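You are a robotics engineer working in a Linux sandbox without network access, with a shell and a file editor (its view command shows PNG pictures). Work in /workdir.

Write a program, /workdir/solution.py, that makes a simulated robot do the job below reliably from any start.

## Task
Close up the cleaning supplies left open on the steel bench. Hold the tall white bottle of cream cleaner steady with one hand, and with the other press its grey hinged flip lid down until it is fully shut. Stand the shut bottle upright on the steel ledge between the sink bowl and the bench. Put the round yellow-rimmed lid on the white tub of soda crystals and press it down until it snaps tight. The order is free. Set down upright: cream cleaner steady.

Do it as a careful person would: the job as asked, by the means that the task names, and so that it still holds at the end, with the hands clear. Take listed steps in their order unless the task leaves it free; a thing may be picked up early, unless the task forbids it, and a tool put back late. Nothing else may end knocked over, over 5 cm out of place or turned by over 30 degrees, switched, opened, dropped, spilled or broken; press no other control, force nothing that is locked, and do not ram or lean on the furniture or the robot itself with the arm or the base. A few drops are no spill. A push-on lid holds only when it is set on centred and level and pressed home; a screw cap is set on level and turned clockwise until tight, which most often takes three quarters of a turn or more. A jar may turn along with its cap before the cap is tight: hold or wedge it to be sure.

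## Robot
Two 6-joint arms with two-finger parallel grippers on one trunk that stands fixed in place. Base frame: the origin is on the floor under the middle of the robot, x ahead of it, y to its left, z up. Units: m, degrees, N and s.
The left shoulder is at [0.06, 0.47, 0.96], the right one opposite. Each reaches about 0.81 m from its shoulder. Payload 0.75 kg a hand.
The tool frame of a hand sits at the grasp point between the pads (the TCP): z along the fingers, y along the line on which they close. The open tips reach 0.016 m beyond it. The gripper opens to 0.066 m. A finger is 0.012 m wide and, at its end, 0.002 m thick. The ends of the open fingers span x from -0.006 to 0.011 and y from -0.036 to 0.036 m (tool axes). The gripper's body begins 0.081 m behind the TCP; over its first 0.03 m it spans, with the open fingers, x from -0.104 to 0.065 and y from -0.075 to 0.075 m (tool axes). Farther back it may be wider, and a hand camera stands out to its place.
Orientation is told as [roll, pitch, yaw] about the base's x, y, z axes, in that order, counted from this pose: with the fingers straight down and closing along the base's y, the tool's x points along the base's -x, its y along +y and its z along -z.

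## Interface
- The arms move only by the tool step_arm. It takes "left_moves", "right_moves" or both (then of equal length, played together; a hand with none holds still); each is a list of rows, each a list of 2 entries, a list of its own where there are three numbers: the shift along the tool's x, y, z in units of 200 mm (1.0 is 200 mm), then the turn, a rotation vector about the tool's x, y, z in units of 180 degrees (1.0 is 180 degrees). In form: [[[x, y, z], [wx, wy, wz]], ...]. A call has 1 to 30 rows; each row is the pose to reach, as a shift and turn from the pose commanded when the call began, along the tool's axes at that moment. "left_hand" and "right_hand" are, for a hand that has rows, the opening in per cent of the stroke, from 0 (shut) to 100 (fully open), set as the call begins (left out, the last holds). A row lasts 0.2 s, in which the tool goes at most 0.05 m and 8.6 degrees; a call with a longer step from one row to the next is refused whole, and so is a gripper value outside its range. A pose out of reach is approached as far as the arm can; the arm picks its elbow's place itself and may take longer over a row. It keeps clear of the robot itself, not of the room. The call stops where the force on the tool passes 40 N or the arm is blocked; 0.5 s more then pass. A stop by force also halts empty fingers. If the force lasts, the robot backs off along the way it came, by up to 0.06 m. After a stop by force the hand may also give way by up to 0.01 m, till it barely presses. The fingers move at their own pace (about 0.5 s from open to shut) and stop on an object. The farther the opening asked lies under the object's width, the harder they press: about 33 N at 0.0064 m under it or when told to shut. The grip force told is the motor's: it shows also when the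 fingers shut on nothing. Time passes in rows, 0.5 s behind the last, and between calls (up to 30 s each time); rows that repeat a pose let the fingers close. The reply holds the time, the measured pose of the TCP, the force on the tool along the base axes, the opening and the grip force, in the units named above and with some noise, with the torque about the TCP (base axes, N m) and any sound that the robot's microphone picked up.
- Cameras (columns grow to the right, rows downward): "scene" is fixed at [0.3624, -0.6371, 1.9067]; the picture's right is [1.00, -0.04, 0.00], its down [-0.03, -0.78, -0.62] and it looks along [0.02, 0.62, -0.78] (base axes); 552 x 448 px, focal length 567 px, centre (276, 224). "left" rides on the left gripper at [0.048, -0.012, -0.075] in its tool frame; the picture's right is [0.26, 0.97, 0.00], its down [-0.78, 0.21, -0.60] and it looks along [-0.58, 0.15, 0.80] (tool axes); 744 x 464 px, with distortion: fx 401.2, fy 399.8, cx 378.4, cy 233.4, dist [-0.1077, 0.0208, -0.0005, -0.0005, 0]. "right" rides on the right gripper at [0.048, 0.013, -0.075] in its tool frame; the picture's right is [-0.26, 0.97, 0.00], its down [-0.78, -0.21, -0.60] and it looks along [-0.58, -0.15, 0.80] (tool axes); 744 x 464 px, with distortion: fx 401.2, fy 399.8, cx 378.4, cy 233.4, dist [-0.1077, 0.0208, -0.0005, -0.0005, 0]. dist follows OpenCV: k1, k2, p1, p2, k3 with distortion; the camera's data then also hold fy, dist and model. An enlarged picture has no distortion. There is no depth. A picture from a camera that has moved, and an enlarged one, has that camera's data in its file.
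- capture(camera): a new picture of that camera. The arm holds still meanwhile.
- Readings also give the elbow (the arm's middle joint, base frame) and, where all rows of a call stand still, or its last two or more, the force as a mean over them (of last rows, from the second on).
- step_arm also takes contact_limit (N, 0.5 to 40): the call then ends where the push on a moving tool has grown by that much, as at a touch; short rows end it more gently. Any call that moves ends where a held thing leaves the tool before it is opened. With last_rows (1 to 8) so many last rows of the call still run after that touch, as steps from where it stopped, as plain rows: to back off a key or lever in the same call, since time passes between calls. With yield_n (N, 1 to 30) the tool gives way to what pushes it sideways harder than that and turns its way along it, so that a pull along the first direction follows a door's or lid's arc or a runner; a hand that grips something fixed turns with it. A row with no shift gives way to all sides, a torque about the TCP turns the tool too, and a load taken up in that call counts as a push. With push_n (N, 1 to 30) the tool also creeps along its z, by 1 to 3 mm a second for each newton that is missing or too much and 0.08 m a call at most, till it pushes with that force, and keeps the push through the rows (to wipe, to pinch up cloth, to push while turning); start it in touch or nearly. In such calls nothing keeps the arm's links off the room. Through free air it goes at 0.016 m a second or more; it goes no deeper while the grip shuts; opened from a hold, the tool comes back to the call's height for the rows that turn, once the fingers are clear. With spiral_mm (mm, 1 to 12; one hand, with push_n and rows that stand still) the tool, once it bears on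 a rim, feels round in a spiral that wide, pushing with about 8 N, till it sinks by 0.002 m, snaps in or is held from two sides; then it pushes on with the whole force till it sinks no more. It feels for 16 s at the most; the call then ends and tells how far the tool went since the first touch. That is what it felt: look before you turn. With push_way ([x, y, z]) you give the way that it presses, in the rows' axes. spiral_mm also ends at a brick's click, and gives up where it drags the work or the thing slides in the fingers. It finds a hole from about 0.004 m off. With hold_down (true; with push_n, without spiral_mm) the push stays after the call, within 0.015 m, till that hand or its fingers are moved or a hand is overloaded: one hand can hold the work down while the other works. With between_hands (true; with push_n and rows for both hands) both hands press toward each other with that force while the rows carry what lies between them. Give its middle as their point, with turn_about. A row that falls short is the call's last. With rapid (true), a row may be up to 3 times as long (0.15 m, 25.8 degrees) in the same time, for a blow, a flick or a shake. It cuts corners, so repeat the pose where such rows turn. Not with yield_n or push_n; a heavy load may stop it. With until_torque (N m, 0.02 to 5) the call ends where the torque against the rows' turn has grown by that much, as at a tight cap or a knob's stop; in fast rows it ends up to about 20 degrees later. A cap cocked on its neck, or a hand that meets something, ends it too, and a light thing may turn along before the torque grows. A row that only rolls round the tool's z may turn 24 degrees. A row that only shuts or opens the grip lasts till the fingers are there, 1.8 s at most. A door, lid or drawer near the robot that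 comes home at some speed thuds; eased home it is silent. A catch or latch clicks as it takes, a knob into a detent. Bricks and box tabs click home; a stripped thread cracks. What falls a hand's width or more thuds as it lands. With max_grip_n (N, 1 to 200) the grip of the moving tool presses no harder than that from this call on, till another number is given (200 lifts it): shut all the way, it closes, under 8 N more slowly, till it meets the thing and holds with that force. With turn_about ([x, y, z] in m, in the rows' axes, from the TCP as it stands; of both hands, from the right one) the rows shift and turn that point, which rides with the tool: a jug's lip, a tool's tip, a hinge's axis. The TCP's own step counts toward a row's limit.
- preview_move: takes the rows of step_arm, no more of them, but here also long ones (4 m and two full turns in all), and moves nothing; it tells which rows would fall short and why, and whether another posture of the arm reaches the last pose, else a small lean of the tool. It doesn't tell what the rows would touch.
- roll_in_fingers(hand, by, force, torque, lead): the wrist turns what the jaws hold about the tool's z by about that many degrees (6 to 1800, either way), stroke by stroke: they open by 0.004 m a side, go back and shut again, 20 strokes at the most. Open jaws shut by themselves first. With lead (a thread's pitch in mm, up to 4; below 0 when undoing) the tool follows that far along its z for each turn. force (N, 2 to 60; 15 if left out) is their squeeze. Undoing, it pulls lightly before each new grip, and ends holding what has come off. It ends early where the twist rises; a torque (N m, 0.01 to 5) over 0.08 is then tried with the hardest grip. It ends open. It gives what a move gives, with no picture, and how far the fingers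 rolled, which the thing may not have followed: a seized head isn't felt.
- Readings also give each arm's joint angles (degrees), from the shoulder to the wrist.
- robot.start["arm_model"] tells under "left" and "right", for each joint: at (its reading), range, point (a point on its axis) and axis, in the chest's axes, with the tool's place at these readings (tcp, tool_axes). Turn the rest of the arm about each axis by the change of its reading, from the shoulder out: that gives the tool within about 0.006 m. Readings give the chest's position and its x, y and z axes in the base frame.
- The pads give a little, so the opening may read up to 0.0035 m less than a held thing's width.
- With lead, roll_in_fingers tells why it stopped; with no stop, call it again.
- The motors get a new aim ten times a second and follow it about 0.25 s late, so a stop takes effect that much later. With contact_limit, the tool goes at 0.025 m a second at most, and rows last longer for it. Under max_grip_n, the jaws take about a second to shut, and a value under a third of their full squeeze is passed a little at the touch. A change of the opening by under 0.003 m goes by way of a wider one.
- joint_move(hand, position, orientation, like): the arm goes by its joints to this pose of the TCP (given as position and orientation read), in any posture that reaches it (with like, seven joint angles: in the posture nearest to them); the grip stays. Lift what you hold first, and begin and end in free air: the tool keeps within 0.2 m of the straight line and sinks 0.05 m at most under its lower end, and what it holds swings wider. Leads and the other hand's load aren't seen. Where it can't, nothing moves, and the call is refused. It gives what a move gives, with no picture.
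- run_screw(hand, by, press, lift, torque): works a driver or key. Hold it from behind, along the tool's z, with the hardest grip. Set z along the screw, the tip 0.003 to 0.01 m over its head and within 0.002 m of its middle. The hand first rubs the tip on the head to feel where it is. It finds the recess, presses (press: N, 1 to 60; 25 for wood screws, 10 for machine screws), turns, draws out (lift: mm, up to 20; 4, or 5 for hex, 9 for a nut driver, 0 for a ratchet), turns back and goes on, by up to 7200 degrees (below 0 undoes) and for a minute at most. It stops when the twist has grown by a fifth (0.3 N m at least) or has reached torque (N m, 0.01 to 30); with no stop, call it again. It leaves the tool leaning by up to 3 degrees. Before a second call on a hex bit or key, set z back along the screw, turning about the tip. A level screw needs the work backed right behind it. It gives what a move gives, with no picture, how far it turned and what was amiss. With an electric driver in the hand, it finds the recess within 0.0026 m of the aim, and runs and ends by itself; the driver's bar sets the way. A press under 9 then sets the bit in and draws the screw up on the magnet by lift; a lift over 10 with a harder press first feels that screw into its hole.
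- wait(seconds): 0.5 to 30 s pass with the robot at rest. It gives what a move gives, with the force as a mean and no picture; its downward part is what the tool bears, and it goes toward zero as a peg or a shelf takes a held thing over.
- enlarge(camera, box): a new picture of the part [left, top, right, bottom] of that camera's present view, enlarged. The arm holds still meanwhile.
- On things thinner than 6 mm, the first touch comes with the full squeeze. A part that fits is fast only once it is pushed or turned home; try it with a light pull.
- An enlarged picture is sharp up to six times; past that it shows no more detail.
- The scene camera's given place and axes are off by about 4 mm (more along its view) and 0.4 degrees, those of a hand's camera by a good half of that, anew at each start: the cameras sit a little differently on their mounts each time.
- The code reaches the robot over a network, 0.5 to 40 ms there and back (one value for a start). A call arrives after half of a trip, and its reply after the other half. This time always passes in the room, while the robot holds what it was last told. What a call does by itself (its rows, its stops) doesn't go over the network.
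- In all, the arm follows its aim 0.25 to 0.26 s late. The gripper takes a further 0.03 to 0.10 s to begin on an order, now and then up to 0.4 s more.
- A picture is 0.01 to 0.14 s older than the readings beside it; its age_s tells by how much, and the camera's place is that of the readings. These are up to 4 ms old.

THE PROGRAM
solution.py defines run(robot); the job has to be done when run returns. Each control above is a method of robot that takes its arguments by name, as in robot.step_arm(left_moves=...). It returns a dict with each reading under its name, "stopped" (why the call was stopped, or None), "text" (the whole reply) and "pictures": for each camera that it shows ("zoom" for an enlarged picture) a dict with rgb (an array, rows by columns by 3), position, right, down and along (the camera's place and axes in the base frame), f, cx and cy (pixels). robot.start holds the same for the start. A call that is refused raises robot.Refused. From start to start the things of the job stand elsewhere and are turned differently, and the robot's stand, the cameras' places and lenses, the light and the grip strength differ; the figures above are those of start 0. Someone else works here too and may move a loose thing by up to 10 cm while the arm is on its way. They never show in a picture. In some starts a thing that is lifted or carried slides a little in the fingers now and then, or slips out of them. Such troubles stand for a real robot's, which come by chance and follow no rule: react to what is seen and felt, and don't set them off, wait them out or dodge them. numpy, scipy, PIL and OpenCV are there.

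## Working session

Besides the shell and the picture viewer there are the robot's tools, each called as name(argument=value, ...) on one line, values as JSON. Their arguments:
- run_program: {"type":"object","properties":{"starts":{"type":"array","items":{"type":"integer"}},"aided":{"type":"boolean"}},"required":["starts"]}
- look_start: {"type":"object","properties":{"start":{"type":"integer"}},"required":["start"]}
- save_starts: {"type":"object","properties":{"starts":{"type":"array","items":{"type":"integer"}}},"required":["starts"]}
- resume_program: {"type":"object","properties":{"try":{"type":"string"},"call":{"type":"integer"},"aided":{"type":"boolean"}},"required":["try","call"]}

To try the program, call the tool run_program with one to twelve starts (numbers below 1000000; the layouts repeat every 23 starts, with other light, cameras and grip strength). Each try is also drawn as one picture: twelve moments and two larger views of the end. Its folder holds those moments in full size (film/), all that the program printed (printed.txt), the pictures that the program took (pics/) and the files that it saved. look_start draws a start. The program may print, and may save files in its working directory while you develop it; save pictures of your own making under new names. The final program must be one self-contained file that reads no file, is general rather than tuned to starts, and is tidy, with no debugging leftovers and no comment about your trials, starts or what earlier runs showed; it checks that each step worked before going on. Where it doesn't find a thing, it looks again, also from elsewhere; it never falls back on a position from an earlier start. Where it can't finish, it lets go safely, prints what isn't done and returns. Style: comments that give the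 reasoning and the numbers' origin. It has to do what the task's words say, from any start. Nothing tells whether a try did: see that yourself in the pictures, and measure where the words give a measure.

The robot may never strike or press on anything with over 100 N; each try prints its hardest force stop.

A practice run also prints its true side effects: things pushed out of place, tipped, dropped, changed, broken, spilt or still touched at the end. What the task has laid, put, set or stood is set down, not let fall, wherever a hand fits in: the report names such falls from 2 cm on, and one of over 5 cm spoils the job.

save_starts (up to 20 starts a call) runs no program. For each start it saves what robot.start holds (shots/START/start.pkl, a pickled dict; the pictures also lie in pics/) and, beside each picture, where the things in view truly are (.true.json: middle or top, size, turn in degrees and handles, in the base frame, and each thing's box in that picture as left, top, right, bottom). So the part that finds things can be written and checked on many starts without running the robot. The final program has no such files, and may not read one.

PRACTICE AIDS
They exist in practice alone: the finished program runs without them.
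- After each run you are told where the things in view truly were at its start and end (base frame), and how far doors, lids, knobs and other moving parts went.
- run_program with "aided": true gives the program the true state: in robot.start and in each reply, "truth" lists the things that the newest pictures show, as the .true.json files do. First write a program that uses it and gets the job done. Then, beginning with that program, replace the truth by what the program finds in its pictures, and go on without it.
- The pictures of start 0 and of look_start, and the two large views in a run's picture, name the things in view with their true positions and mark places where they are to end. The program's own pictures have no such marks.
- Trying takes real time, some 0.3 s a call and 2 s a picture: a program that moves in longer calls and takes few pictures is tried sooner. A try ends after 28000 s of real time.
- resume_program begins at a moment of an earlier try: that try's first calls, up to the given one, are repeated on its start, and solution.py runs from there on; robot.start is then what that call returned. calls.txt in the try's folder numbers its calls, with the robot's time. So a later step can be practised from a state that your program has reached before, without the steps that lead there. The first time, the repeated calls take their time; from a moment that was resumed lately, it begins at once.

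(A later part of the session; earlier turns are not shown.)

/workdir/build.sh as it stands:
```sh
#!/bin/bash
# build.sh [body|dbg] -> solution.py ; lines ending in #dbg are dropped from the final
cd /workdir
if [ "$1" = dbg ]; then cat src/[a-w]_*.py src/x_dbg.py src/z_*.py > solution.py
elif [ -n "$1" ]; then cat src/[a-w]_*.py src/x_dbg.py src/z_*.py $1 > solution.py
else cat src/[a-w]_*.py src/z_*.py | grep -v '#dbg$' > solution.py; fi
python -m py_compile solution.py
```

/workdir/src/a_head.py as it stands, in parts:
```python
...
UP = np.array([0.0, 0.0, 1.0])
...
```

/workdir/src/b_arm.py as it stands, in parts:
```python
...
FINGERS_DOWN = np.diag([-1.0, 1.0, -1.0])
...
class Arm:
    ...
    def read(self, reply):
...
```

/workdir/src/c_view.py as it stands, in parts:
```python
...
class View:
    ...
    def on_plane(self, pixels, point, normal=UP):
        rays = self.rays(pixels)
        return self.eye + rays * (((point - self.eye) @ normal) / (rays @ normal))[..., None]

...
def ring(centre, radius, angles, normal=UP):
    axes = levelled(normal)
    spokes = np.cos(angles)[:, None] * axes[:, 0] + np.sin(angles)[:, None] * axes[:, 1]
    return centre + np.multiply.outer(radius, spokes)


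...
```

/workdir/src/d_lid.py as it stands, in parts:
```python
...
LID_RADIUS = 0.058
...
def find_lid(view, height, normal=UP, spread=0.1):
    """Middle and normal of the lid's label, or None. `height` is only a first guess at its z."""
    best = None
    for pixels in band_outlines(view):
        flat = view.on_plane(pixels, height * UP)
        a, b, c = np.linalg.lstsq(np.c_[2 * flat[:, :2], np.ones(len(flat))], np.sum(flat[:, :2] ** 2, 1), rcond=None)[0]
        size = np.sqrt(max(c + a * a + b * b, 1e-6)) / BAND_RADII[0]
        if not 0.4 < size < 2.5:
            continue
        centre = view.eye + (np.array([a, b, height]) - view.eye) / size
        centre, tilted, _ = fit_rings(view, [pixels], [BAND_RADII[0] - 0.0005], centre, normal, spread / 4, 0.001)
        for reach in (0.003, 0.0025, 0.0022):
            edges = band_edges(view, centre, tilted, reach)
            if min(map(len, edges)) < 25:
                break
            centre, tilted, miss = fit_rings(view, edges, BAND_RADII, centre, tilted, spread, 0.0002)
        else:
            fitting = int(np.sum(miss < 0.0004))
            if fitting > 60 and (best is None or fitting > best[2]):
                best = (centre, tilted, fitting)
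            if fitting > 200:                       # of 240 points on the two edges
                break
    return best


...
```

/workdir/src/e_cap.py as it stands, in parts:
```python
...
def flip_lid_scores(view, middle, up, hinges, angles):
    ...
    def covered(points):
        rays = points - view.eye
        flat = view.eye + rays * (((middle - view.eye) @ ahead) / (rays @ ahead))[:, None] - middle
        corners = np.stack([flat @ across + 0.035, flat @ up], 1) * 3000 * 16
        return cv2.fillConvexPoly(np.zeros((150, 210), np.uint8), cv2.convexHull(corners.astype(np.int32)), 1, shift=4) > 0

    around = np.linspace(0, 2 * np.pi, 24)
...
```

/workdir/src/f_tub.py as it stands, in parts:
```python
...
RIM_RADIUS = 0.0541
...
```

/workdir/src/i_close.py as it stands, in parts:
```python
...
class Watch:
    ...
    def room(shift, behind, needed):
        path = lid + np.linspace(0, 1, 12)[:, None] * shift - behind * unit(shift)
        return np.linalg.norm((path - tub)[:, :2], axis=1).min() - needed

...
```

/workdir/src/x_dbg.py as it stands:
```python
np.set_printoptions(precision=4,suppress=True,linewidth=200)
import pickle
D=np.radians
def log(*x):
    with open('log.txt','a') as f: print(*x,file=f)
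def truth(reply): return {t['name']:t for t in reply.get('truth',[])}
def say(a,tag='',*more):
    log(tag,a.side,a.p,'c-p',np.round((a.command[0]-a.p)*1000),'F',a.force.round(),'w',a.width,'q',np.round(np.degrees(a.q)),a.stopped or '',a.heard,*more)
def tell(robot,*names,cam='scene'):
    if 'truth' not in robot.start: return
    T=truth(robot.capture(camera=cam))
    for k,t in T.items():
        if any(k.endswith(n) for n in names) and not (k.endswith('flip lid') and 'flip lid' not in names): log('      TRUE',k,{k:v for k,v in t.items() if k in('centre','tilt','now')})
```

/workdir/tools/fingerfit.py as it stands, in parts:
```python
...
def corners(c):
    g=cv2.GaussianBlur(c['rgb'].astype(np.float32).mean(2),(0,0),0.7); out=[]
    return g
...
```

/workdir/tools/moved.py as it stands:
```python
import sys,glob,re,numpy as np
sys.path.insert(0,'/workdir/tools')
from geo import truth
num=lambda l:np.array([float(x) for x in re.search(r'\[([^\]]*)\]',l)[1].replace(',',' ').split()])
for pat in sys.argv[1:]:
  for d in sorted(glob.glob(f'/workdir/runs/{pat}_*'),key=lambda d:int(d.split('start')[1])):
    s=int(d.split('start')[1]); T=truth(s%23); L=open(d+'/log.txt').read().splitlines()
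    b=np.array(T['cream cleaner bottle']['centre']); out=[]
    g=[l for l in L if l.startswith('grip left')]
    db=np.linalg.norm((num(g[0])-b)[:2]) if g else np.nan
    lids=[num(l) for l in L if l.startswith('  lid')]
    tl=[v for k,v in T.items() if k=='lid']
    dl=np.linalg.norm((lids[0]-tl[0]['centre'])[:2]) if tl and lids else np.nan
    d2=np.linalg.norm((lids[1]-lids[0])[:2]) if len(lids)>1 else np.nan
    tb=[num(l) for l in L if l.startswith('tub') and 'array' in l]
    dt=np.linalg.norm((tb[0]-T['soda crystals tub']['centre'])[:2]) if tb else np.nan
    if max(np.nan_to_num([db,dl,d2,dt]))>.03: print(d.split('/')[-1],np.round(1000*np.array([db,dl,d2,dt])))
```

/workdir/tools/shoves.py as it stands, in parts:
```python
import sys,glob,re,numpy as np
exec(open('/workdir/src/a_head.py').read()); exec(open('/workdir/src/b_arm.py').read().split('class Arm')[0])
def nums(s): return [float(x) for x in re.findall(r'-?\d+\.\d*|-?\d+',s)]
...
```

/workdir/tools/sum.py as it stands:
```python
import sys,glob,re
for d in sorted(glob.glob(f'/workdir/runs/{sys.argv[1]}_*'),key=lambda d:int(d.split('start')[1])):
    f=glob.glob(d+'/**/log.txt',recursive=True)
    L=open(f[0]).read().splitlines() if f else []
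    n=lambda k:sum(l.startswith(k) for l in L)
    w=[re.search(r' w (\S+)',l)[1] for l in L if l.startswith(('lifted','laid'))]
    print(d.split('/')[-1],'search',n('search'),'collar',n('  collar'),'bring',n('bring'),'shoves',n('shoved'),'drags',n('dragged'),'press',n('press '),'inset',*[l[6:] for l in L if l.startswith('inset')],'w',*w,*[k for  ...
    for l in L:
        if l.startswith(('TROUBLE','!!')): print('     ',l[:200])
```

run_program(starts=[74,75,76,77,78,79,80,81,82,83,84,85])

```text
start 74: the program ran to its end; ended at 172 s after 111 calls; force stops 0; side effects: none; picture: runs/047_start74/film.png
truly, at the start (base frame, m): cream cleaner bottle middle [0.396, 0.068, 1.036], turned -71.0 degrees; cream cleaner flip lid middle [0.403, 0.078, 1.193], turned to 50.0 degrees (shut 0.0, open 165.0); sink ledge top [0.69, 0.295, 0.88], turned -90.0 degrees; soda crystals tub middle [0.413, -0.092, 0.942], turned -5.0 degrees; lid middle [0.47, -0.23, 0.893], turned -90.0 degrees; teaspoon middle [0.63, -0.535, 0.895], turned -88.0 degrees
truly, at the end (base frame, m): cream cleaner bottle middle [0.68, 0.274, 1.028], turned -36.0 degrees; cream cleaner flip lid middle [0.68, 0.274, 1.177], turned to -0.0 degrees (shut 0.0, open 165.0); sink ledge top [0.69, 0.295, 0.88], turned -90.0 degrees; soda crystals tub middle [0.417, -0.091, 0.942], turned -5.0 degrees
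truly, parts that move: cream cleaner flip lid turns from 0 (shut) to 165 (open) degrees: 50 at the start, -0 to 50 on the way, -0 at the end; dish soap dispenser push pad slides from 0 (shut) to 12 (open) mm: -0 at the start, -0 to -0 on the way, -0 at the end; spray trigger turns from 0 (shut) to 20 (open) degrees: -0 at the start, -0 to -0 on the way, -0 at the end; tap spout turns from -55 (shut) to 55 (open) degrees: 0 at the start, 0 to 0 on the way, 0 at the end; glasswasher start button slides from 0 (shut) to 2 (open) mm: -0 at the start, -0 to -0 on the way, -0 at the end; glasswasher program dial turns from 0 (shut) to 240 (open) degrees: 0 at the start, 0 to 0 on the way, 0 at the end; top drawer slides from 0 (shut) to 420 (open) mm: 0 at the start, 0 to 0 on the way, 0 at the end
All done.

start 75: the program ran to its end; ended at 165 s after 108 calls; force stops 0; side effects: none; picture: runs/047_start75/film.png
truly, at the start (base frame, m): cream cleaner bottle middle [0.417, -0.013, 1.036], turned 132.0 degrees; cream cleaner flip lid middle [0.415, -0.025, 1.193], turned to 50.0 degrees (shut 0.0, open 165.0); sink ledge top [0.64, 0.195, 0.88], turned -90.0 degrees; soda crystals tub middle [0.395, -0.143, 0.942], turned -94.0 degrees; lid middle [0.42, -0.33, 0.893], turned -90.0 degrees; dish brush middle [0.628, -0.53, 0.908], turned 86.0 degrees; teaspoon middle [0.58, -0.635, 0.895], turned -88.0 degrees
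truly, at the end (base frame, m): cream cleaner bottle middle [0.632, 0.187, 1.028], turned 160.0 degrees; cream cleaner flip lid middle [0.632, 0.187, 1.177], turned to -0.0 degrees (shut 0.0, open 165.0); soda crystals tub middle [0.396, -0.143, 0.942], turned -94.0 degrees; teaspoon middle [0.58, -0.635, 0.895], turned -88.0 degrees
truly, parts that move: cream cleaner flip lid turns from 0 (shut) to 165 (open) degrees: 50 at the start, -0 to 50 on the way, -0 at the end; dish soap dispenser push pad slides from 0 (shut) to 12 (open) mm: -0 at the start, -0 to -0 on the way, -0 at the end; spray trigger turns from 0 (shut) to 20 (open) degrees: -0 at the start, -0 to -0 on the way, -0 at the end; tap spout turns from -55 (shut) to 55 (open) degrees: 0 at the start, 0 to 0 on the way, 0 at the end; glasswasher program dial turns from 0 (shut) to 240 (open) degrees: 0 at the start, 0 to 0 on the way, 0 at the end; top drawer slides from 0 (shut) to 420 (open) mm: 0 at the start, 0 to 0 on the way, 0 at the end; glasswasher start button slides from 0 (shut) to 2 (open) mm: -0 at the start, -0 to -0 on the way, -0 at the end
All done.

start 76: the program ran to its end; ended at 182 s after 123 calls; force stops 0; side effects: none; picture: runs/047_start76/film.png
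truly, at the start (base frame, m): cream cleaner bottle middle [0.485, 0.039, 1.036], turned 76.0 degrees; cream cleaner flip lid middle [0.474, 0.034, 1.193], turned to 50.0 degrees (shut 0.0, open 165.0); sink ledge top [0.69, 0.195, 0.88], turned -90.0 degrees; soda crystals tub middle [0.512, -0.161, 0.942], turned -109.0 degrees; lid middle [0.47, -0.33, 0.893], turned -90.0 degrees
truly, at the end (base frame, m): cream cleaner bottle middle [0.684, 0.205, 1.028], turned 90.0 degrees; cream cleaner flip lid middle [0.685, 0.205, 1.177], turned to -0.0 degrees (shut 0.0, open 165.0); sink ledge top [0.69, 0.195, 0.88], turned -90.0 degrees; soda crystals tub middle [0.516, -0.159, 0.942], turned -109.0 degrees; folding stool middle [0.099, 0.612, 0.518], turned -90.0 degrees
truly, parts that move: cream cleaner flip lid turns from 0 (shut) to 165 (open) degrees: 50 at the start, -0 to 50 on the way, -0 at the end; dish soap dispenser push pad slides from 0 (shut) to 12 (open) mm: -0 at the start, -0 to -0 on the way, -0 at the end; spray trigger turns from 0 (shut) to 20 (open) degrees: -0 at the start, -0 to -0 on the way, -0 at the end; tap spout turns from -55 (shut) to 55 (open) degrees: 0 at the start, 0 to 0 on the way, 0 at the end; glasswasher start button slides from 0 (shut) to 2 (open) mm: -0 at the start, -0 to -0 on the way, -0 at the end; glasswasher program dial turns from 0 (shut) to 240 (open) degrees: 0 at the start, 0 to 0 on the way, 0 at the end
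All done.

start 77: the program ran to its end; ended at 207 s after 130 calls; force stops 0; side effects: none; picture: runs/047_start77/film.png
truly, at the start (base frame, m): cream cleaner bottle middle [0.526, 0.044, 1.036], turned -58.0 degrees; cream cleaner flip lid middle [0.53, 0.056, 1.193], turned to 50.0 degrees (shut 0.0, open 165.0); sink ledge top [0.69, 0.245, 0.88], turned -90.0 degrees; soda crystals tub middle [0.464, -0.12, 0.942], turned 132.0 degrees; lid middle [0.47, -0.28, 0.893], turned -90.0 degrees; teaspoon middle [0.63, -0.585, 0.895], turned -88.0 degrees
truly, at the end (base frame, m): cream cleaner bottle middle [0.685, 0.238, 1.028], turned -36.0 degrees; cream cleaner flip lid middle [0.685, 0.237, 1.177], turned to -0.0 degrees (shut 0.0, open 165.0); soda crystals tub middle [0.466, -0.119, 0.942], turned 132.0 degrees
truly, parts that move: cream cleaner flip lid turns from 0 (shut) to 165 (open) degrees: 50 at the start, -0 to 50 on the way, -0 at the end; dish soap dispenser push pad slides from 0 (shut) to 12 (open) mm: -0 at the start, -0 to -0 on the way, -0 at the end; tap spout turns from -55 (shut) to 55 (open) degrees: 0 at the start, 0 to 0 on the way, 0 at the end; spray trigger turns from 0 (shut) to 20 (open) degrees: -0 at the start, -0 to -0 on the way, -0 at the end; glasswasher start button slides from 0 (shut) to 2 (open) mm: -0 at the start, -0 to -0 on the way, -0 at the end; glasswasher program dial turns from 0 (shut) to 240 (open) degrees: 0 at the start, 0 to 0 on the way, 0 at the end; top drawer slides from 0 (shut) to 420 (open) mm: 0 at the start, 0 to 0 on the way, 0 at the end
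All done.

start 78: the program ran to its end; ended at 186 s after 125 calls; force stops 0; side effects: none; picture: runs/047_start78/film.png
truly, at the start (base frame, m): cream cleaner bottle middle [0.401, 0.096, 1.036], turned 52.0 degrees; cream cleaner flip lid middle [0.389, 0.096, 1.193], turned to 50.0 degrees (shut 0.0, open 165.0); sink ledge top [0.64, 0.245, 0.88], turned -90.0 degrees; soda crystals tub middle [0.411, -0.128, 0.942], turned 105.0 degrees; lid middle [0.42, -0.28, 0.893], turned -90.0 degrees; teaspoon middle [0.58, -0.585, 0.895], turned -88.0 degrees; dish brush middle [0.628, -0.48, 0.908], turned 86.0 degrees
truly, at the end (base frame, m): cream cleaner bottle middle [0.653, 0.245, 1.028], turned 91.0 degrees; cream cleaner flip lid middle [0.653, 0.245, 1.177], turned to -0.0 degrees (shut 0.0, open 165.0); sink ledge top [0.64, 0.245, 0.88], turned -90.0 degrees; soda crystals tub middle [0.411, -0.128, 0.942], turned 104.0 degrees; teaspoon middle [0.58, -0.585, 0.895], turned -88.0 degrees
truly, parts that move: cream cleaner flip lid turns from 0 (shut) to 165 (open) degrees: 50 at the start, -0 to 50 on the way, -0 at the end; dish soap dispenser push pad slides from 0 (shut) to 12 (open) mm: -0 at the start, -0 to -0 on the way, -0 at the end; spray trigger turns from 0 (shut) to 20 (open) degrees: -0 at the start, -0 to -0 on the way, -0 at the end; tap spout turns from -55 (shut) to 55 (open) degrees: 0 at the start, 0 to 0 on the way, 0 at the end; glasswasher program dial turns from 0 (shut) to 240 (open) degrees: 0 at the start, 0 to 0 on the way, 0 at the end; top drawer slides from 0 (shut) to 420 (open) mm: 0 at the start, 0 to 0 on the way, 0 at the end; glasswasher start button slides from 0 (shut) to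 2 (open) mm: -0 at the start, -0 to -0 on the way, -0 at the end
All done.

start 79: the program ran to its end; ended at 189 s after 128 calls; force stops 0; side effects: none; picture: runs/047_start79/film.png
truly, at the start (base frame, m): cream cleaner bottle middle [0.488, 0.036, 1.036], turned -82.0 degrees; cream cleaner flip lid middle [0.497, 0.045, 1.193], turned to 50.0 degrees (shut 0.0, open 165.0); sink ledge top [0.64, 0.245, 0.88], turned -90.0 degrees; soda crystals tub middle [0.444, -0.114, 0.942], turned -66.0 degrees; lid middle [0.42, -0.28, 0.893], turned -90.0 degrees; teaspoon middle [0.58, -0.585, 0.895], turned -88.0 degrees; dish brush middle [0.628, -0.48, 0.908], turned 86.0 degrees
truly, at the end (base frame, m): cream cleaner bottle middle [0.655, 0.242, 1.028], turned -48.0 degrees; cream cleaner flip lid middle [0.655, 0.241, 1.177], turned to -0.0 degrees (shut 0.0, open 165.0); soda crystals tub middle [0.449, -0.111, 0.942], turned -67.0 degrees; teaspoon middle [0.58, -0.585, 0.895], turned -88.0 degrees
truly, parts that move: cream cleaner flip lid turns from 0 (shut) to 165 (open) degrees: 50 at the start, -0 to 50 on the way, -0 at the end; dish soap dispenser push pad slides from 0 (shut) to 12 (open) mm: -0 at the start, -0 to -0 on the way, -0 at the end; tap spout turns from -55 (shut) to 55 (open) degrees: 0 at the start, 0 to 0 on the way, 0 at the end; spray trigger turns from 0 (shut) to 20 (open) degrees: -0 at the start, -0 to -0 on the way, -0 at the end; top drawer slides from 0 (shut) to 420 (open) mm: 0 at the start, 0 to 0 on the way, 0 at the end; glasswasher start button slides from 0 (shut) to 2 (open) mm: -0 at the start, -0 to -0 on the way, -0 at the end
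All done.

start 80: the program ran to its end; ended at 162 s after 103 calls; force stops 0; side effects: none; picture: runs/047_start80/film.png
truly, at the start (base frame, m): cream cleaner bottle middle [0.401, 0.042, 1.036], turned -23.0 degrees; cream cleaner flip lid middle [0.398, 0.054, 1.193], turned to 50.0 degrees (shut 0.0, open 165.0); sink ledge top [0.69, 0.195, 0.88], turned -90.0 degrees; soda crystals tub middle [0.46, -0.155, 0.942], turned -79.0 degrees; lid middle [0.47, -0.33, 0.893], turned -90.0 degrees
truly, at the end (base frame, m): cream cleaner bottle middle [0.677, 0.183, 1.028], turned -3.0 degrees; cream cleaner flip lid middle [0.677, 0.183, 1.177], turned to -0.0 degrees (shut 0.0, open 165.0); soda crystals tub middle [0.462, -0.155, 0.942], turned -79.0 degrees
truly, parts that move: cream cleaner flip lid turns from 0 (shut) to 165 (open) degrees: 50 at the start, -0 to 50 on the way, -0 at the end; dish soap dispenser push pad slides from 0 (shut) to 12 (open) mm: -0 at the start, -0 to -0 on the way, -0 at the end; spray trigger turns from 0 (shut) to 20 (open) degrees: -0 at the start, -0 to -0 on the way, -0 at the end; tap spout turns from -55 (shut) to 55 (open) degrees: 0 at the start, 0 to 0 on the way, 0 at the end; glasswasher start button slides from 0 (shut) to 2 (open) mm: -0 at the start, -0 to -0 on the way, -0 at the end; glasswasher program dial turns from 0 (shut) to 240 (open) degrees: 0 at the start, 0 to 0 on the way, 0 at the end; top drawer slides from 0 (shut) to 420 (open) mm: 0 at the start, 0 to 0 on the way, 0 at the end
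All done.

start 81: the program ran to its end; ended at 173 s after 104 calls; force stops 0; side effects: none; picture: runs/047_start81/film.png
truly, at the start (base frame, m): cream cleaner bottle middle [0.275, -0.08, 1.036], turned 152.0 degrees; cream cleaner flip lid middle [0.277, -0.092, 1.193], turned to 50.0 degrees (shut 0.0, open 165.0); sink ledge top [0.59, 0.245, 0.88], turned -90.0 degrees; soda crystals tub middle [0.418, -0.121, 0.942], turned -100.0 degrees; lid middle [0.37, -0.28, 0.893], turned -90.0 degrees; teaspoon middle [0.53, -0.585, 0.895], turned -88.0 degrees; dish brush middle [0.578, -0.48, 0.908], turned 86.0 degrees
truly, at the end (base frame, m): cream cleaner bottle middle [0.596, 0.263, 1.028], turned -171.0 degrees; cream cleaner flip lid middle [0.595, 0.263, 1.177], turned to -0.0 degrees (shut 0.0, open 165.0); soda crystals tub middle [0.42, -0.121, 0.942], turned -100.0 degrees; teaspoon middle [0.53, -0.585, 0.895], turned -88.0 degrees; cereal bowl middle [0.585, -0.73, 0.922], turned -90.0 degrees
truly, parts that move: cream cleaner flip lid turns from 0 (shut) to 165 (open) degrees: 50 at the start, -0 to 50 on the way, -0 at the end; dish soap dispenser push pad slides from 0 (shut) to 12 (open) mm: -0 at the start, -0 to -0 on the way, -0 at the end; spray trigger turns from 0 (shut) to 20 (open) degrees: -0 at the start, -0 to -0 on the way, -0 at the end; tap spout turns from -55 (shut) to 55 (open) degrees: 0 at the start, 0 to 0 on the way, 0 at the end; top drawer slides from 0 (shut) to 420 (open) mm: 0 at the start, 0 to 0 on the way, 0 at the end
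All done.

start 82: the program ran to its end; ended at 186 s after 125 calls; force stops 0; side effects: none; picture: runs/047_start82/film.png
truly, at the start (base frame, m): cream cleaner bottle middle [0.419, 0.114, 1.036], turned 131.0 degrees; cream cleaner flip lid middle [0.417, 0.102, 1.193], turned to 50.0 degrees (shut 0.0, open 165.0); sink ledge top [0.59, 0.295, 0.88], turned -90.0 degrees; soda crystals tub middle [0.372, -0.075, 0.942], turned 40.0 degrees; teaspoon middle [0.53, -0.535, 0.895], turned -88.0 degrees; lid middle [0.37, -0.23, 0.893], turned -90.0 degrees; dish brush middle [0.578, -0.43, 0.908], turned 86.0 degrees; cereal bowl middle [0.585, -0.68, 0.922], turned -90.0 degrees
truly, at the end (base frame, m): cream cleaner bottle middle [0.606, 0.287, 1.028], turned 156.0 degrees; cream cleaner flip lid middle [0.605, 0.287, 1.177], turned to -0.0 degrees (shut 0.0, open 165.0); soda crystals tub middle [0.373, -0.075, 0.942], turned 40.0 degrees; teaspoon middle [0.53, -0.535, 0.895], turned -88.0 degrees; cereal bowl middle [0.585, -0.68, 0.922], turned -90.0 degrees
truly, parts that move: cream cleaner flip lid turns from 0 (shut) to 165 (open) degrees: 50 at the start, -0 to 50 on the way, -0 at the end; dish soap dispenser push pad slides from 0 (shut) to 12 (open) mm: -0 at the start, -0 to -0 on the way, -0 at the end; spray trigger turns from 0 (shut) to 20 (open) degrees: -0 at the start, -0 to -0 on the way, -0 at the end; tap spout turns from -55 (shut) to 55 (open) degrees: 0 at the start, 0 to 0 on the way, 0 at the end; glasswasher program dial turns from 0 (shut) to 240 (open) degrees: 0 at the start, 0 to 0 on the way, 0 at the end; top drawer slides from 0 (shut) to 420 (open) mm: 0 at the start, 0 to 0 on the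 way, 0 at the end
All done.

start 83: the program ran to its end; ended at 158 s after 105 calls; force stops 0; side effects: none; picture: runs/047_start83/film.png
truly, at the start (base frame, m): cream cleaner bottle middle [0.348, 0.087, 1.036], turned 91.0 degrees; cream cleaner flip lid middle [0.338, 0.079, 1.193], turned to 50.0 degrees (shut 0.0, open 165.0); sink ledge top [0.64, 0.245, 0.88], turned -90.0 degrees; soda crystals tub middle [0.471, -0.056, 0.942], turned -77.0 degrees; lid middle [0.42, -0.28, 0.893], turned -90.0 degrees; teaspoon middle [0.58, -0.585, 0.895], turned -88.0 degrees; dish brush middle [0.628, -0.48, 0.908], turned 86.0 degrees
truly, at the end (base frame, m): cream cleaner bottle middle [0.632, 0.238, 1.028], turned 128.0 degrees; cream cleaner flip lid middle [0.632, 0.238, 1.177], turned to -0.0 degrees (shut 0.0, open 165.0); soda crystals tub middle [0.473, -0.054, 0.942], turned -77.0 degrees; teaspoon middle [0.58, -0.585, 0.895], turned -88.0 degrees
truly, parts that move: cream cleaner flip lid turns from 0 (shut) to 165 (open) degrees: 50 at the start, -0 to 50 on the way, -0 at the end; dish soap dispenser push pad slides from 0 (shut) to 12 (open) mm: -0 at the start, -0 to -0 on the way, -0 at the end; spray trigger turns from 0 (shut) to 20 (open) degrees: -0 at the start, -0 to -0 on the way, -0 at the end; tap lever turns from 0 (shut) to 38 (open) degrees: 0 at the start, 0 to 0 on the way, 0 at the end; tap spout turns from -55 (shut) to 55 (open) degrees: 0 at the start, 0 to 0 on the way, 0 at the end; glasswasher power button slides from 0 (shut) to 2 (open) mm: -0 at the start, -0 to -0 on the way, -0 at the end
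All done.

start 84: the program ran to its end; ended at 219 s after 151 calls; force stops 0; side effects: none; picture: runs/047_start84/film.png
truly, at the start (base frame, m): cream cleaner bottle middle [0.389, 0.092, 1.036], turned -158.0 degrees; cream cleaner flip lid middle [0.4, 0.086, 1.193], turned to 50.0 degrees (shut 0.0, open 165.0); sink ledge top [0.64, 0.295, 0.88], turned -90.0 degrees; soda crystals tub middle [0.352, -0.087, 0.942], turned 79.0 degrees; lid middle [0.42, -0.23, 0.893], turned -90.0 degrees; teaspoon middle [0.58, -0.535, 0.895], turned -88.0 degrees; dish brush middle [0.628, -0.43, 0.908], turned 86.0 degrees
truly, at the end (base frame, m): cream cleaner bottle middle [0.652, 0.271, 1.028], turned -133.0 degrees; cream cleaner flip lid middle [0.652, 0.271, 1.177], turned to -0.0 degrees (shut 0.0, open 165.0); sink ledge top [0.64, 0.295, 0.88], turned -90.0 degrees; soda crystals tub middle [0.352, -0.087, 0.942], turned 79.0 degrees; teaspoon middle [0.58, -0.535, 0.895], turned -88.0 degrees
truly, parts that move: cream cleaner flip lid turns from 0 (shut) to 165 (open) degrees: 50 at the start, -0 to 50 on the way, -0 at the end; dish soap dispenser push pad slides from 0 (shut) to 12 (open) mm: -0 at the start, -0 to -0 on the way, -0 at the end; spray trigger turns from 0 (shut) to 20 (open) degrees: -0 at the start, -0 to -0 on the way, -0 at the end; tap lever turns from 0 (shut) to 38 (open) degrees: 0 at the start, 0 to 0 on the way, 0 at the end; tap spout turns from -55 (shut) to 55 (open) degrees: 0 at the start, 0 to 0 on the way, 0 at the end; glasswasher start button slides from 0 (shut) to 2 (open) mm: -0 at the start, -0 to -0 on the way, -0 at the end; glasswasher program dial turns from 0 (shut) to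 240 (open) degrees: 0 at the start, 0 to 0 on the way, 0 at the end; glasswasher power button slides from 0 (shut) to 2 (open) mm: -0 at the start, -0 to -0 on the way, -0 at the end
close_bottle: the bottle slipped out of the fingers
close_bottle: the bottle slipped out of the fingers
All done.

start 85: the program ran to its end; ended at 164 s after 103 calls; force stops 0; side effects: none; picture: runs/047_start85/film.png
truly, at the start (base frame, m): cream cleaner bottle middle [0.404, 0.059, 1.036], turned 3.0 degrees; cream cleaner flip lid middle [0.396, 0.068, 1.193], turned to 50.0 degrees (shut 0.0, open 165.0); sink ledge top [0.59, 0.295, 0.88], turned -90.0 degrees; soda crystals tub middle [0.39, -0.053, 0.942], turned 162.0 degrees; teaspoon middle [0.53, -0.535, 0.895], turned -88.0 degrees; lid middle [0.37, -0.23, 0.893], turned -90.0 degrees; dish brush middle [0.578, -0.43, 0.908], turned 86.0 degrees; cereal bowl middle [0.585, -0.68, 0.922], turned -90.0 degrees
truly, at the end (base frame, m): cream cleaner bottle middle [0.598, 0.296, 1.028], turned 44.0 degrees; cream cleaner flip lid middle [0.599, 0.296, 1.177], turned to -0.0 degrees (shut 0.0, open 165.0); sink ledge top [0.59, 0.295, 0.88], turned -90.0 degrees; soda crystals tub middle [0.393, -0.051, 0.942], turned 162.0 degrees; teaspoon middle [0.53, -0.535, 0.895], turned -88.0 degrees; cereal bowl middle [0.585, -0.68, 0.922], turned -90.0 degrees
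truly, parts that move: cream cleaner flip lid turns from 0 (shut) to 165 (open) degrees: 50 at the start, -0 to 50 on the way, -0 at the end; dish soap dispenser push pad slides from 0 (shut) to 12 (open) mm: -0 at the start, -0 to -0 on the way, -0 at the end; spray trigger turns from 0 (shut) to 20 (open) degrees: -0 at the start, -0 to -0 on the way, -0 at the end; tap lever turns from 0 (shut) to 38 (open) degrees: 0 at the start, 0 to 0 on the way, 0 at the end; tap spout turns from -55 (shut) to 55 (open) degrees: 0 at the start, 0 to 0 on the way, 0 at the end
All done.
```

```bash
cd /workdir; python tools/sum.py 047 | cut -c1-150; python tools/moved.py 047; grep -E 'carry|!!|down|grip |TROUBLE|bring' runs/047_start84/log.txt | cut -c1-150
```

```text
047_start74 search 1 collar 12 bring 0 shoves 2 drags 0 press 2 inset 133 21 w 0.0057 0.0058 click snap
047_start75 search 1 collar 12 bring 0 shoves 2 drags 0 press 1 inset 132 19 w 0.0054 0.0058 click snap
047_start76 search 1 collar 14 bring 1 shoves 2 drags 0 press 2 inset 133 20 w 0.0053 0.0053 click snap
047_start77 search 1 collar 14 bring 1 shoves 2 drags 0 press 1 inset 136 20 w 0.0055 0.0056 click snap
047_start78 search 1 collar 14 bring 1 shoves 2 drags 0 press 1 inset 132 18 w 0.0057 0.0057 click snap
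047_start79 search 1 collar 14 bring 1 shoves 2 drags 0 press 2 inset 132 22 w 0.0054 0.0055 click snap
047_start80 search 1 collar 9 bring 0 shoves 2 drags 0 press 2 inset 135 20 w 0.0056 0.0056 click snap
047_start81 search 1 collar 9 bring 0 shoves 2 drags 0 press 2 inset 131 21 w 0.0052 0.0052 click snap
047_start82 search 1 collar 15 bring 1 shoves 2 drags 0 press 1 inset 132 21 w 0.0054 0.0054 click snap
047_start83 search 1 collar 10 bring 0 shoves 2 drags 0 press 2 inset 137 20 w 0.0053 0.0054 click snap
047_start84 search 3 collar 18 bring 1 shoves 2 drags 0 press 1 inset 138 21 w 0.0049 0.0049 click snap
      !! ['stopped in row 2 (left hand): the held thing left the tool; the commanded pose is now the measured one']
      TROUBLE close_bottle: Trouble('the bottle slipped out of the fingers')
      TROUBLE close_bottle: Trouble('the bottle slipped out of the fingers')
047_start85 search 1 collar 9 bring 0 shoves 2 drags 0 press 2 inset 134 22 w 0.0052 0.0052 click snap
bring to [0.3781 0.0726 1.1594] tub [ 0.3605 -0.106   0.9887]
grip left [0.3845 0.0945 1.1648] c-p [ 1. -2.  9.] F [-6.  9.  0.] w 0.031 q [-49.  -9. 106.   1.  14.   1.]  
carry left [0.3824 0.0966 1.1971] c-p [-3.  5. 22.] F [ 1.  1. -8.] w 0.0323 q [-49. -11. 102.   2.  17.  -0.]   32
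!! ['stopped in row 2 (left hand): the held thing left the tool; the commanded pose is now the measured one']
carry left [0.3818 0.0963 1.1935] c-p [ 0. -0.  0.] F [ 0. -0.  5.] w 0.0 q [-49. -10. 102.   1.  17.   1.] stopped in row 2 (left hand): the held thi
TROUBLE close_bottle: Trouble('the bottle slipped out of the fingers')
grip left [0.383  0.0904 1.1644] c-p [-0. -1.  9.] F [-3.  3.  1.] w 0.0309 q [-48.  -9. 105. -13.  13.  16.]  
carry left [0.3835 0.0888 1.18  ] c-p [-6.  7. 34.] F [ -1.   1. -14.] w 0.0307 q [-48.  -9. 102. -10.  17.  13.]   16
carry left [0.3784 0.2894 1.1862] c-p [-5.  5. 12.] F [10. -8.  3.] w 0.022 q [-29. -35. 123.  -1.  21.   3.]   22
TROUBLE close_bottle: Trouble('the bottle slipped out of the fingers')
grip left [0.3849 0.2794 1.1586] c-p [ 1. -0.  7.] F [-7.  2. -1.] w 0.0322 q [-31. -32. 126.   2.  16.  -3.]  
carry left [0.385  0.2784 1.1766] c-p [-6.  3. 25.] F [  3.  -2. -16.] w 0.0314 q [-31. -32. 123.   2.  20.  -2.]   18
carry left [0.381  0.2877 1.1757] c-p [-6.  5. 17.] F [10. -7.  2.] w 0.0313 q [-30. -34. 124.  -0.  20.  -1.]   17
carry left [0.6481 0.2885 1.1752] c-p [-2.  2. 24.] F [-20.   7. -15.] w 0.0312 q [-17.  13.  76.   0.  21.  -1.]   17
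down left [0.65   0.2889 1.159 ] c-p [-4.  1.  5.] F [15. -4. 12.] w 0.0315 q [-17.  13.  80.   1.  15.  -1.]   1.1466000000000003
```

View /workdir/runs/047_start84/film.png

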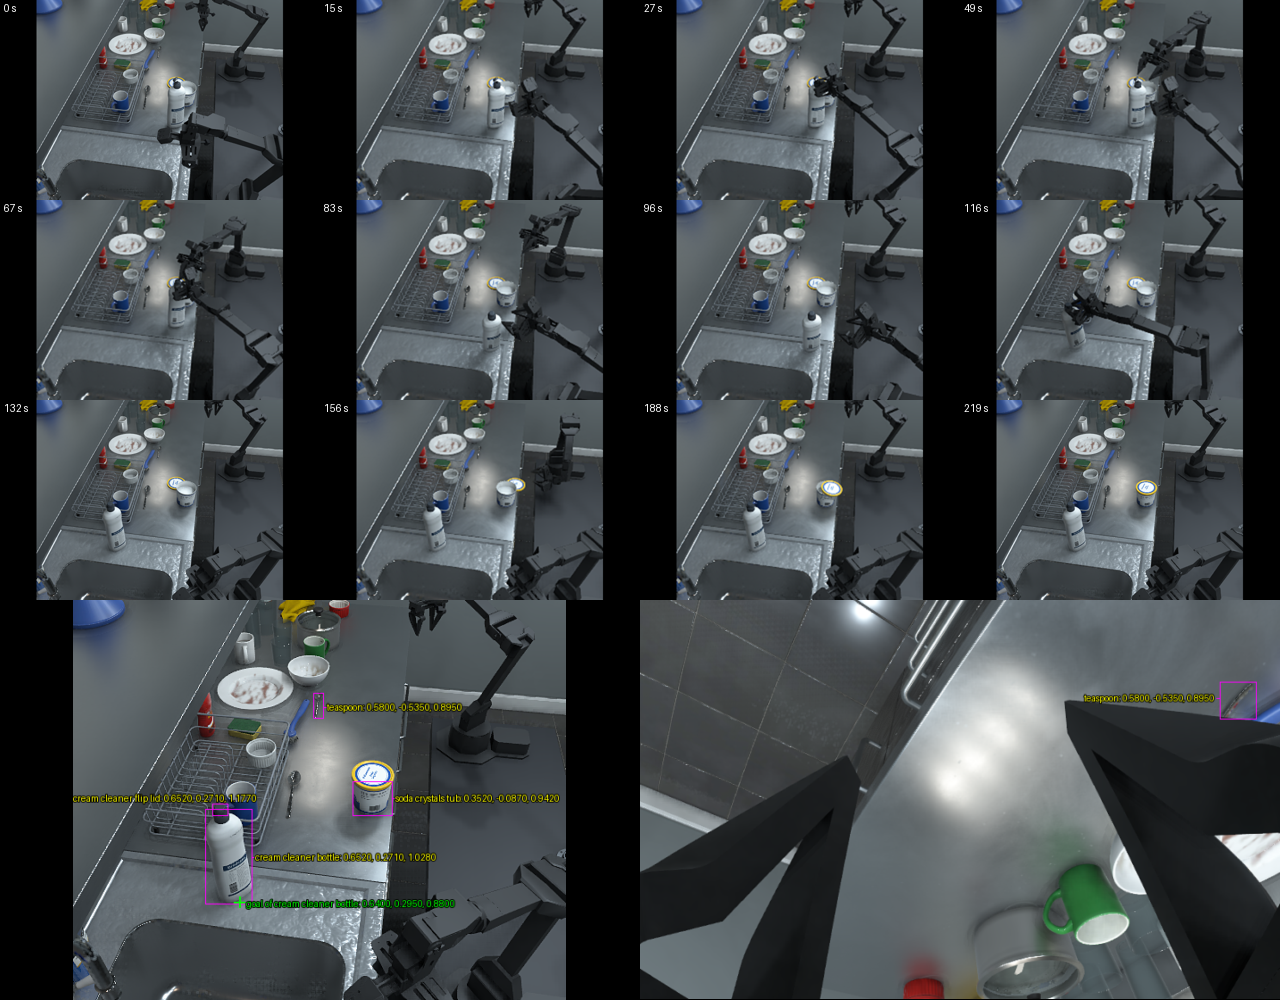

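```bash
cd /workdir && ./build.sh && awk 'length>116 {print NR": "length": "$0}' solution.py
```

```text
148: 117:         self.axes = Rotation.from_euler("xyz", reply[side + "_orientation"], degrees=True).as_matrix() @ FINGERS_DOWN
440: 121:         a, b, c = np.linalg.lstsq(np.c_[2 * flat[:, :2], np.ones(len(flat))], np.sum(flat[:, :2] ** 2, 1), rcond=None)[0]
570: 122:         strength *= 0.5 + 0.5 * ndimage.maximum_filter1d(strength.mean(2), 7, axis=0)[..., None] / (strength.max() + 1e-6)
634: 123:         return cv2.fillConvexPoly(np.zeros((150, 210), np.uint8), cv2.convexHull(corners.astype(np.int32)), 1, shift=4) > 0
708: 121:         pixels = view.pixels(ring(middle, RIM_RADIUS + np.arange(-reach - 0.002, reach + 0.002, 0.0001), angles, normal))
778: 124:         bowl, joint = (ndimage.maximum_filter1d(x.mean(1) - ndimage.median_filter(x.mean(1), 21), 5) for x in (bowl, joint))
1246: 117:     rooms = [(min(room(shift, 0, LID_RADIUS + RIM_RADIUS), 0.03), min(room(shift, 0.045, 0.075 + RIM_RADIUS), 0.015))
```

```bash
cd /workdir && python - <<'EOF'
def rep(p,a,b):
    s=open(p).read(); assert s.count(a)==1,(p,a); open(p,'w').write(s.replace(a,b))
rep('src/b_arm.py','''        self.axes = Rotation.from_euler("xyz", reply[side + "_orientation"], degrees=True).as_matrix() @ FINGERS_DOWN
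''','''        turned = Rotation.from_euler("xyz", reply[side + "_orientation"], degrees=True)
        self.axes = turned.as_matrix() @ FINGERS_DOWN
''')
rep('src/d_lid.py','''        flat = view.on_plane(pixels, height * UP)
        a, b, c = np.linalg.lstsq(np.c_[2 * flat[:, :2], np.ones(len(flat))], np.sum(flat[:, :2] ** 2, 1), rcond=None)[0]
''','''        # A circle through the outline; its size tells how far off the lid truly is.
        flat = view.on_plane(pixels, height * UP)[:, :2]
        a, b, c = np.linalg.lstsq(np.c_[2 * flat, np.ones(len(flat))], np.sum(flat ** 2, 1), rcond=None)[0]
''')
rep('src/e_cap.py','''        strength *= 0.5 + 0.5 * ndimage.maximum_filter1d(strength.mean(2), 7, axis=0)[..., None] / (strength.max() + 1e-6)
''','''        shared = ndimage.maximum_filter1d(strength.mean(2), 7, axis=0)     # by the other points of an edge
        strength *= 0.5 + 0.5 * shared[..., None] / (strength.max() + 1e-6)
''')
rep('src/e_cap.py','''        corners = np.stack([flat @ across + 0.035, flat @ up], 1) * 3000 * 16
        return cv2.fillConvexPoly(np.zeros((150, 210), np.uint8), cv2.convexHull(corners.astype(np.int32)), 1, shift=4) > 0
''','''        corners = (np.stack([flat @ across + 0.035, flat @ up], 1) * 3000 * 16).astype(np.int32)
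        return cv2.fillConvexPoly(np.zeros((150, 210), np.uint8), cv2.convexHull(corners), 1, shift=4) > 0
''')
rep('src/f_tub.py','''        pixels = view.pixels(ring(middle, RIM_RADIUS + np.arange(-reach - 0.002, reach + 0.002, 0.0001), angles, normal))
''','''        radii = RIM_RADIUS + np.arange(-reach - 0.002, reach + 0.002, 0.0001)
        pixels = view.pixels(ring(middle, radii, angles, normal))
''')
rep('src/g_bench.py','''        bowl, joint = (ndimage.maximum_filter1d(x.mean(1) - ndimage.median_filter(x.mean(1), 21), 5) for x in (bowl, joint))
''','''        bowl, joint = (ndimage.maximum_filter1d(share - ndimage.median_filter(share, 21), 5)
                       for share in (bowl.mean(1), joint.mean(1)))
''')
rep('src/i_close.py','''    rooms = [(min(room(shift, 0, LID_RADIUS + RIM_RADIUS), 0.03), min(room(shift, 0.045, 0.075 + RIM_RADIUS), 0.015))
             for shift in shifts]
''','''    rooms = [(min(room(shift, 0, LID_RADIUS + RIM_RADIUS), 0.03),
              min(room(shift, 0.045, 0.075 + RIM_RADIUS), 0.015)) for shift in shifts]
''')
EOF
./build.sh && python tools/unused.py; ./build.sh dbg
```

```text
long lines [] lines 1544
```

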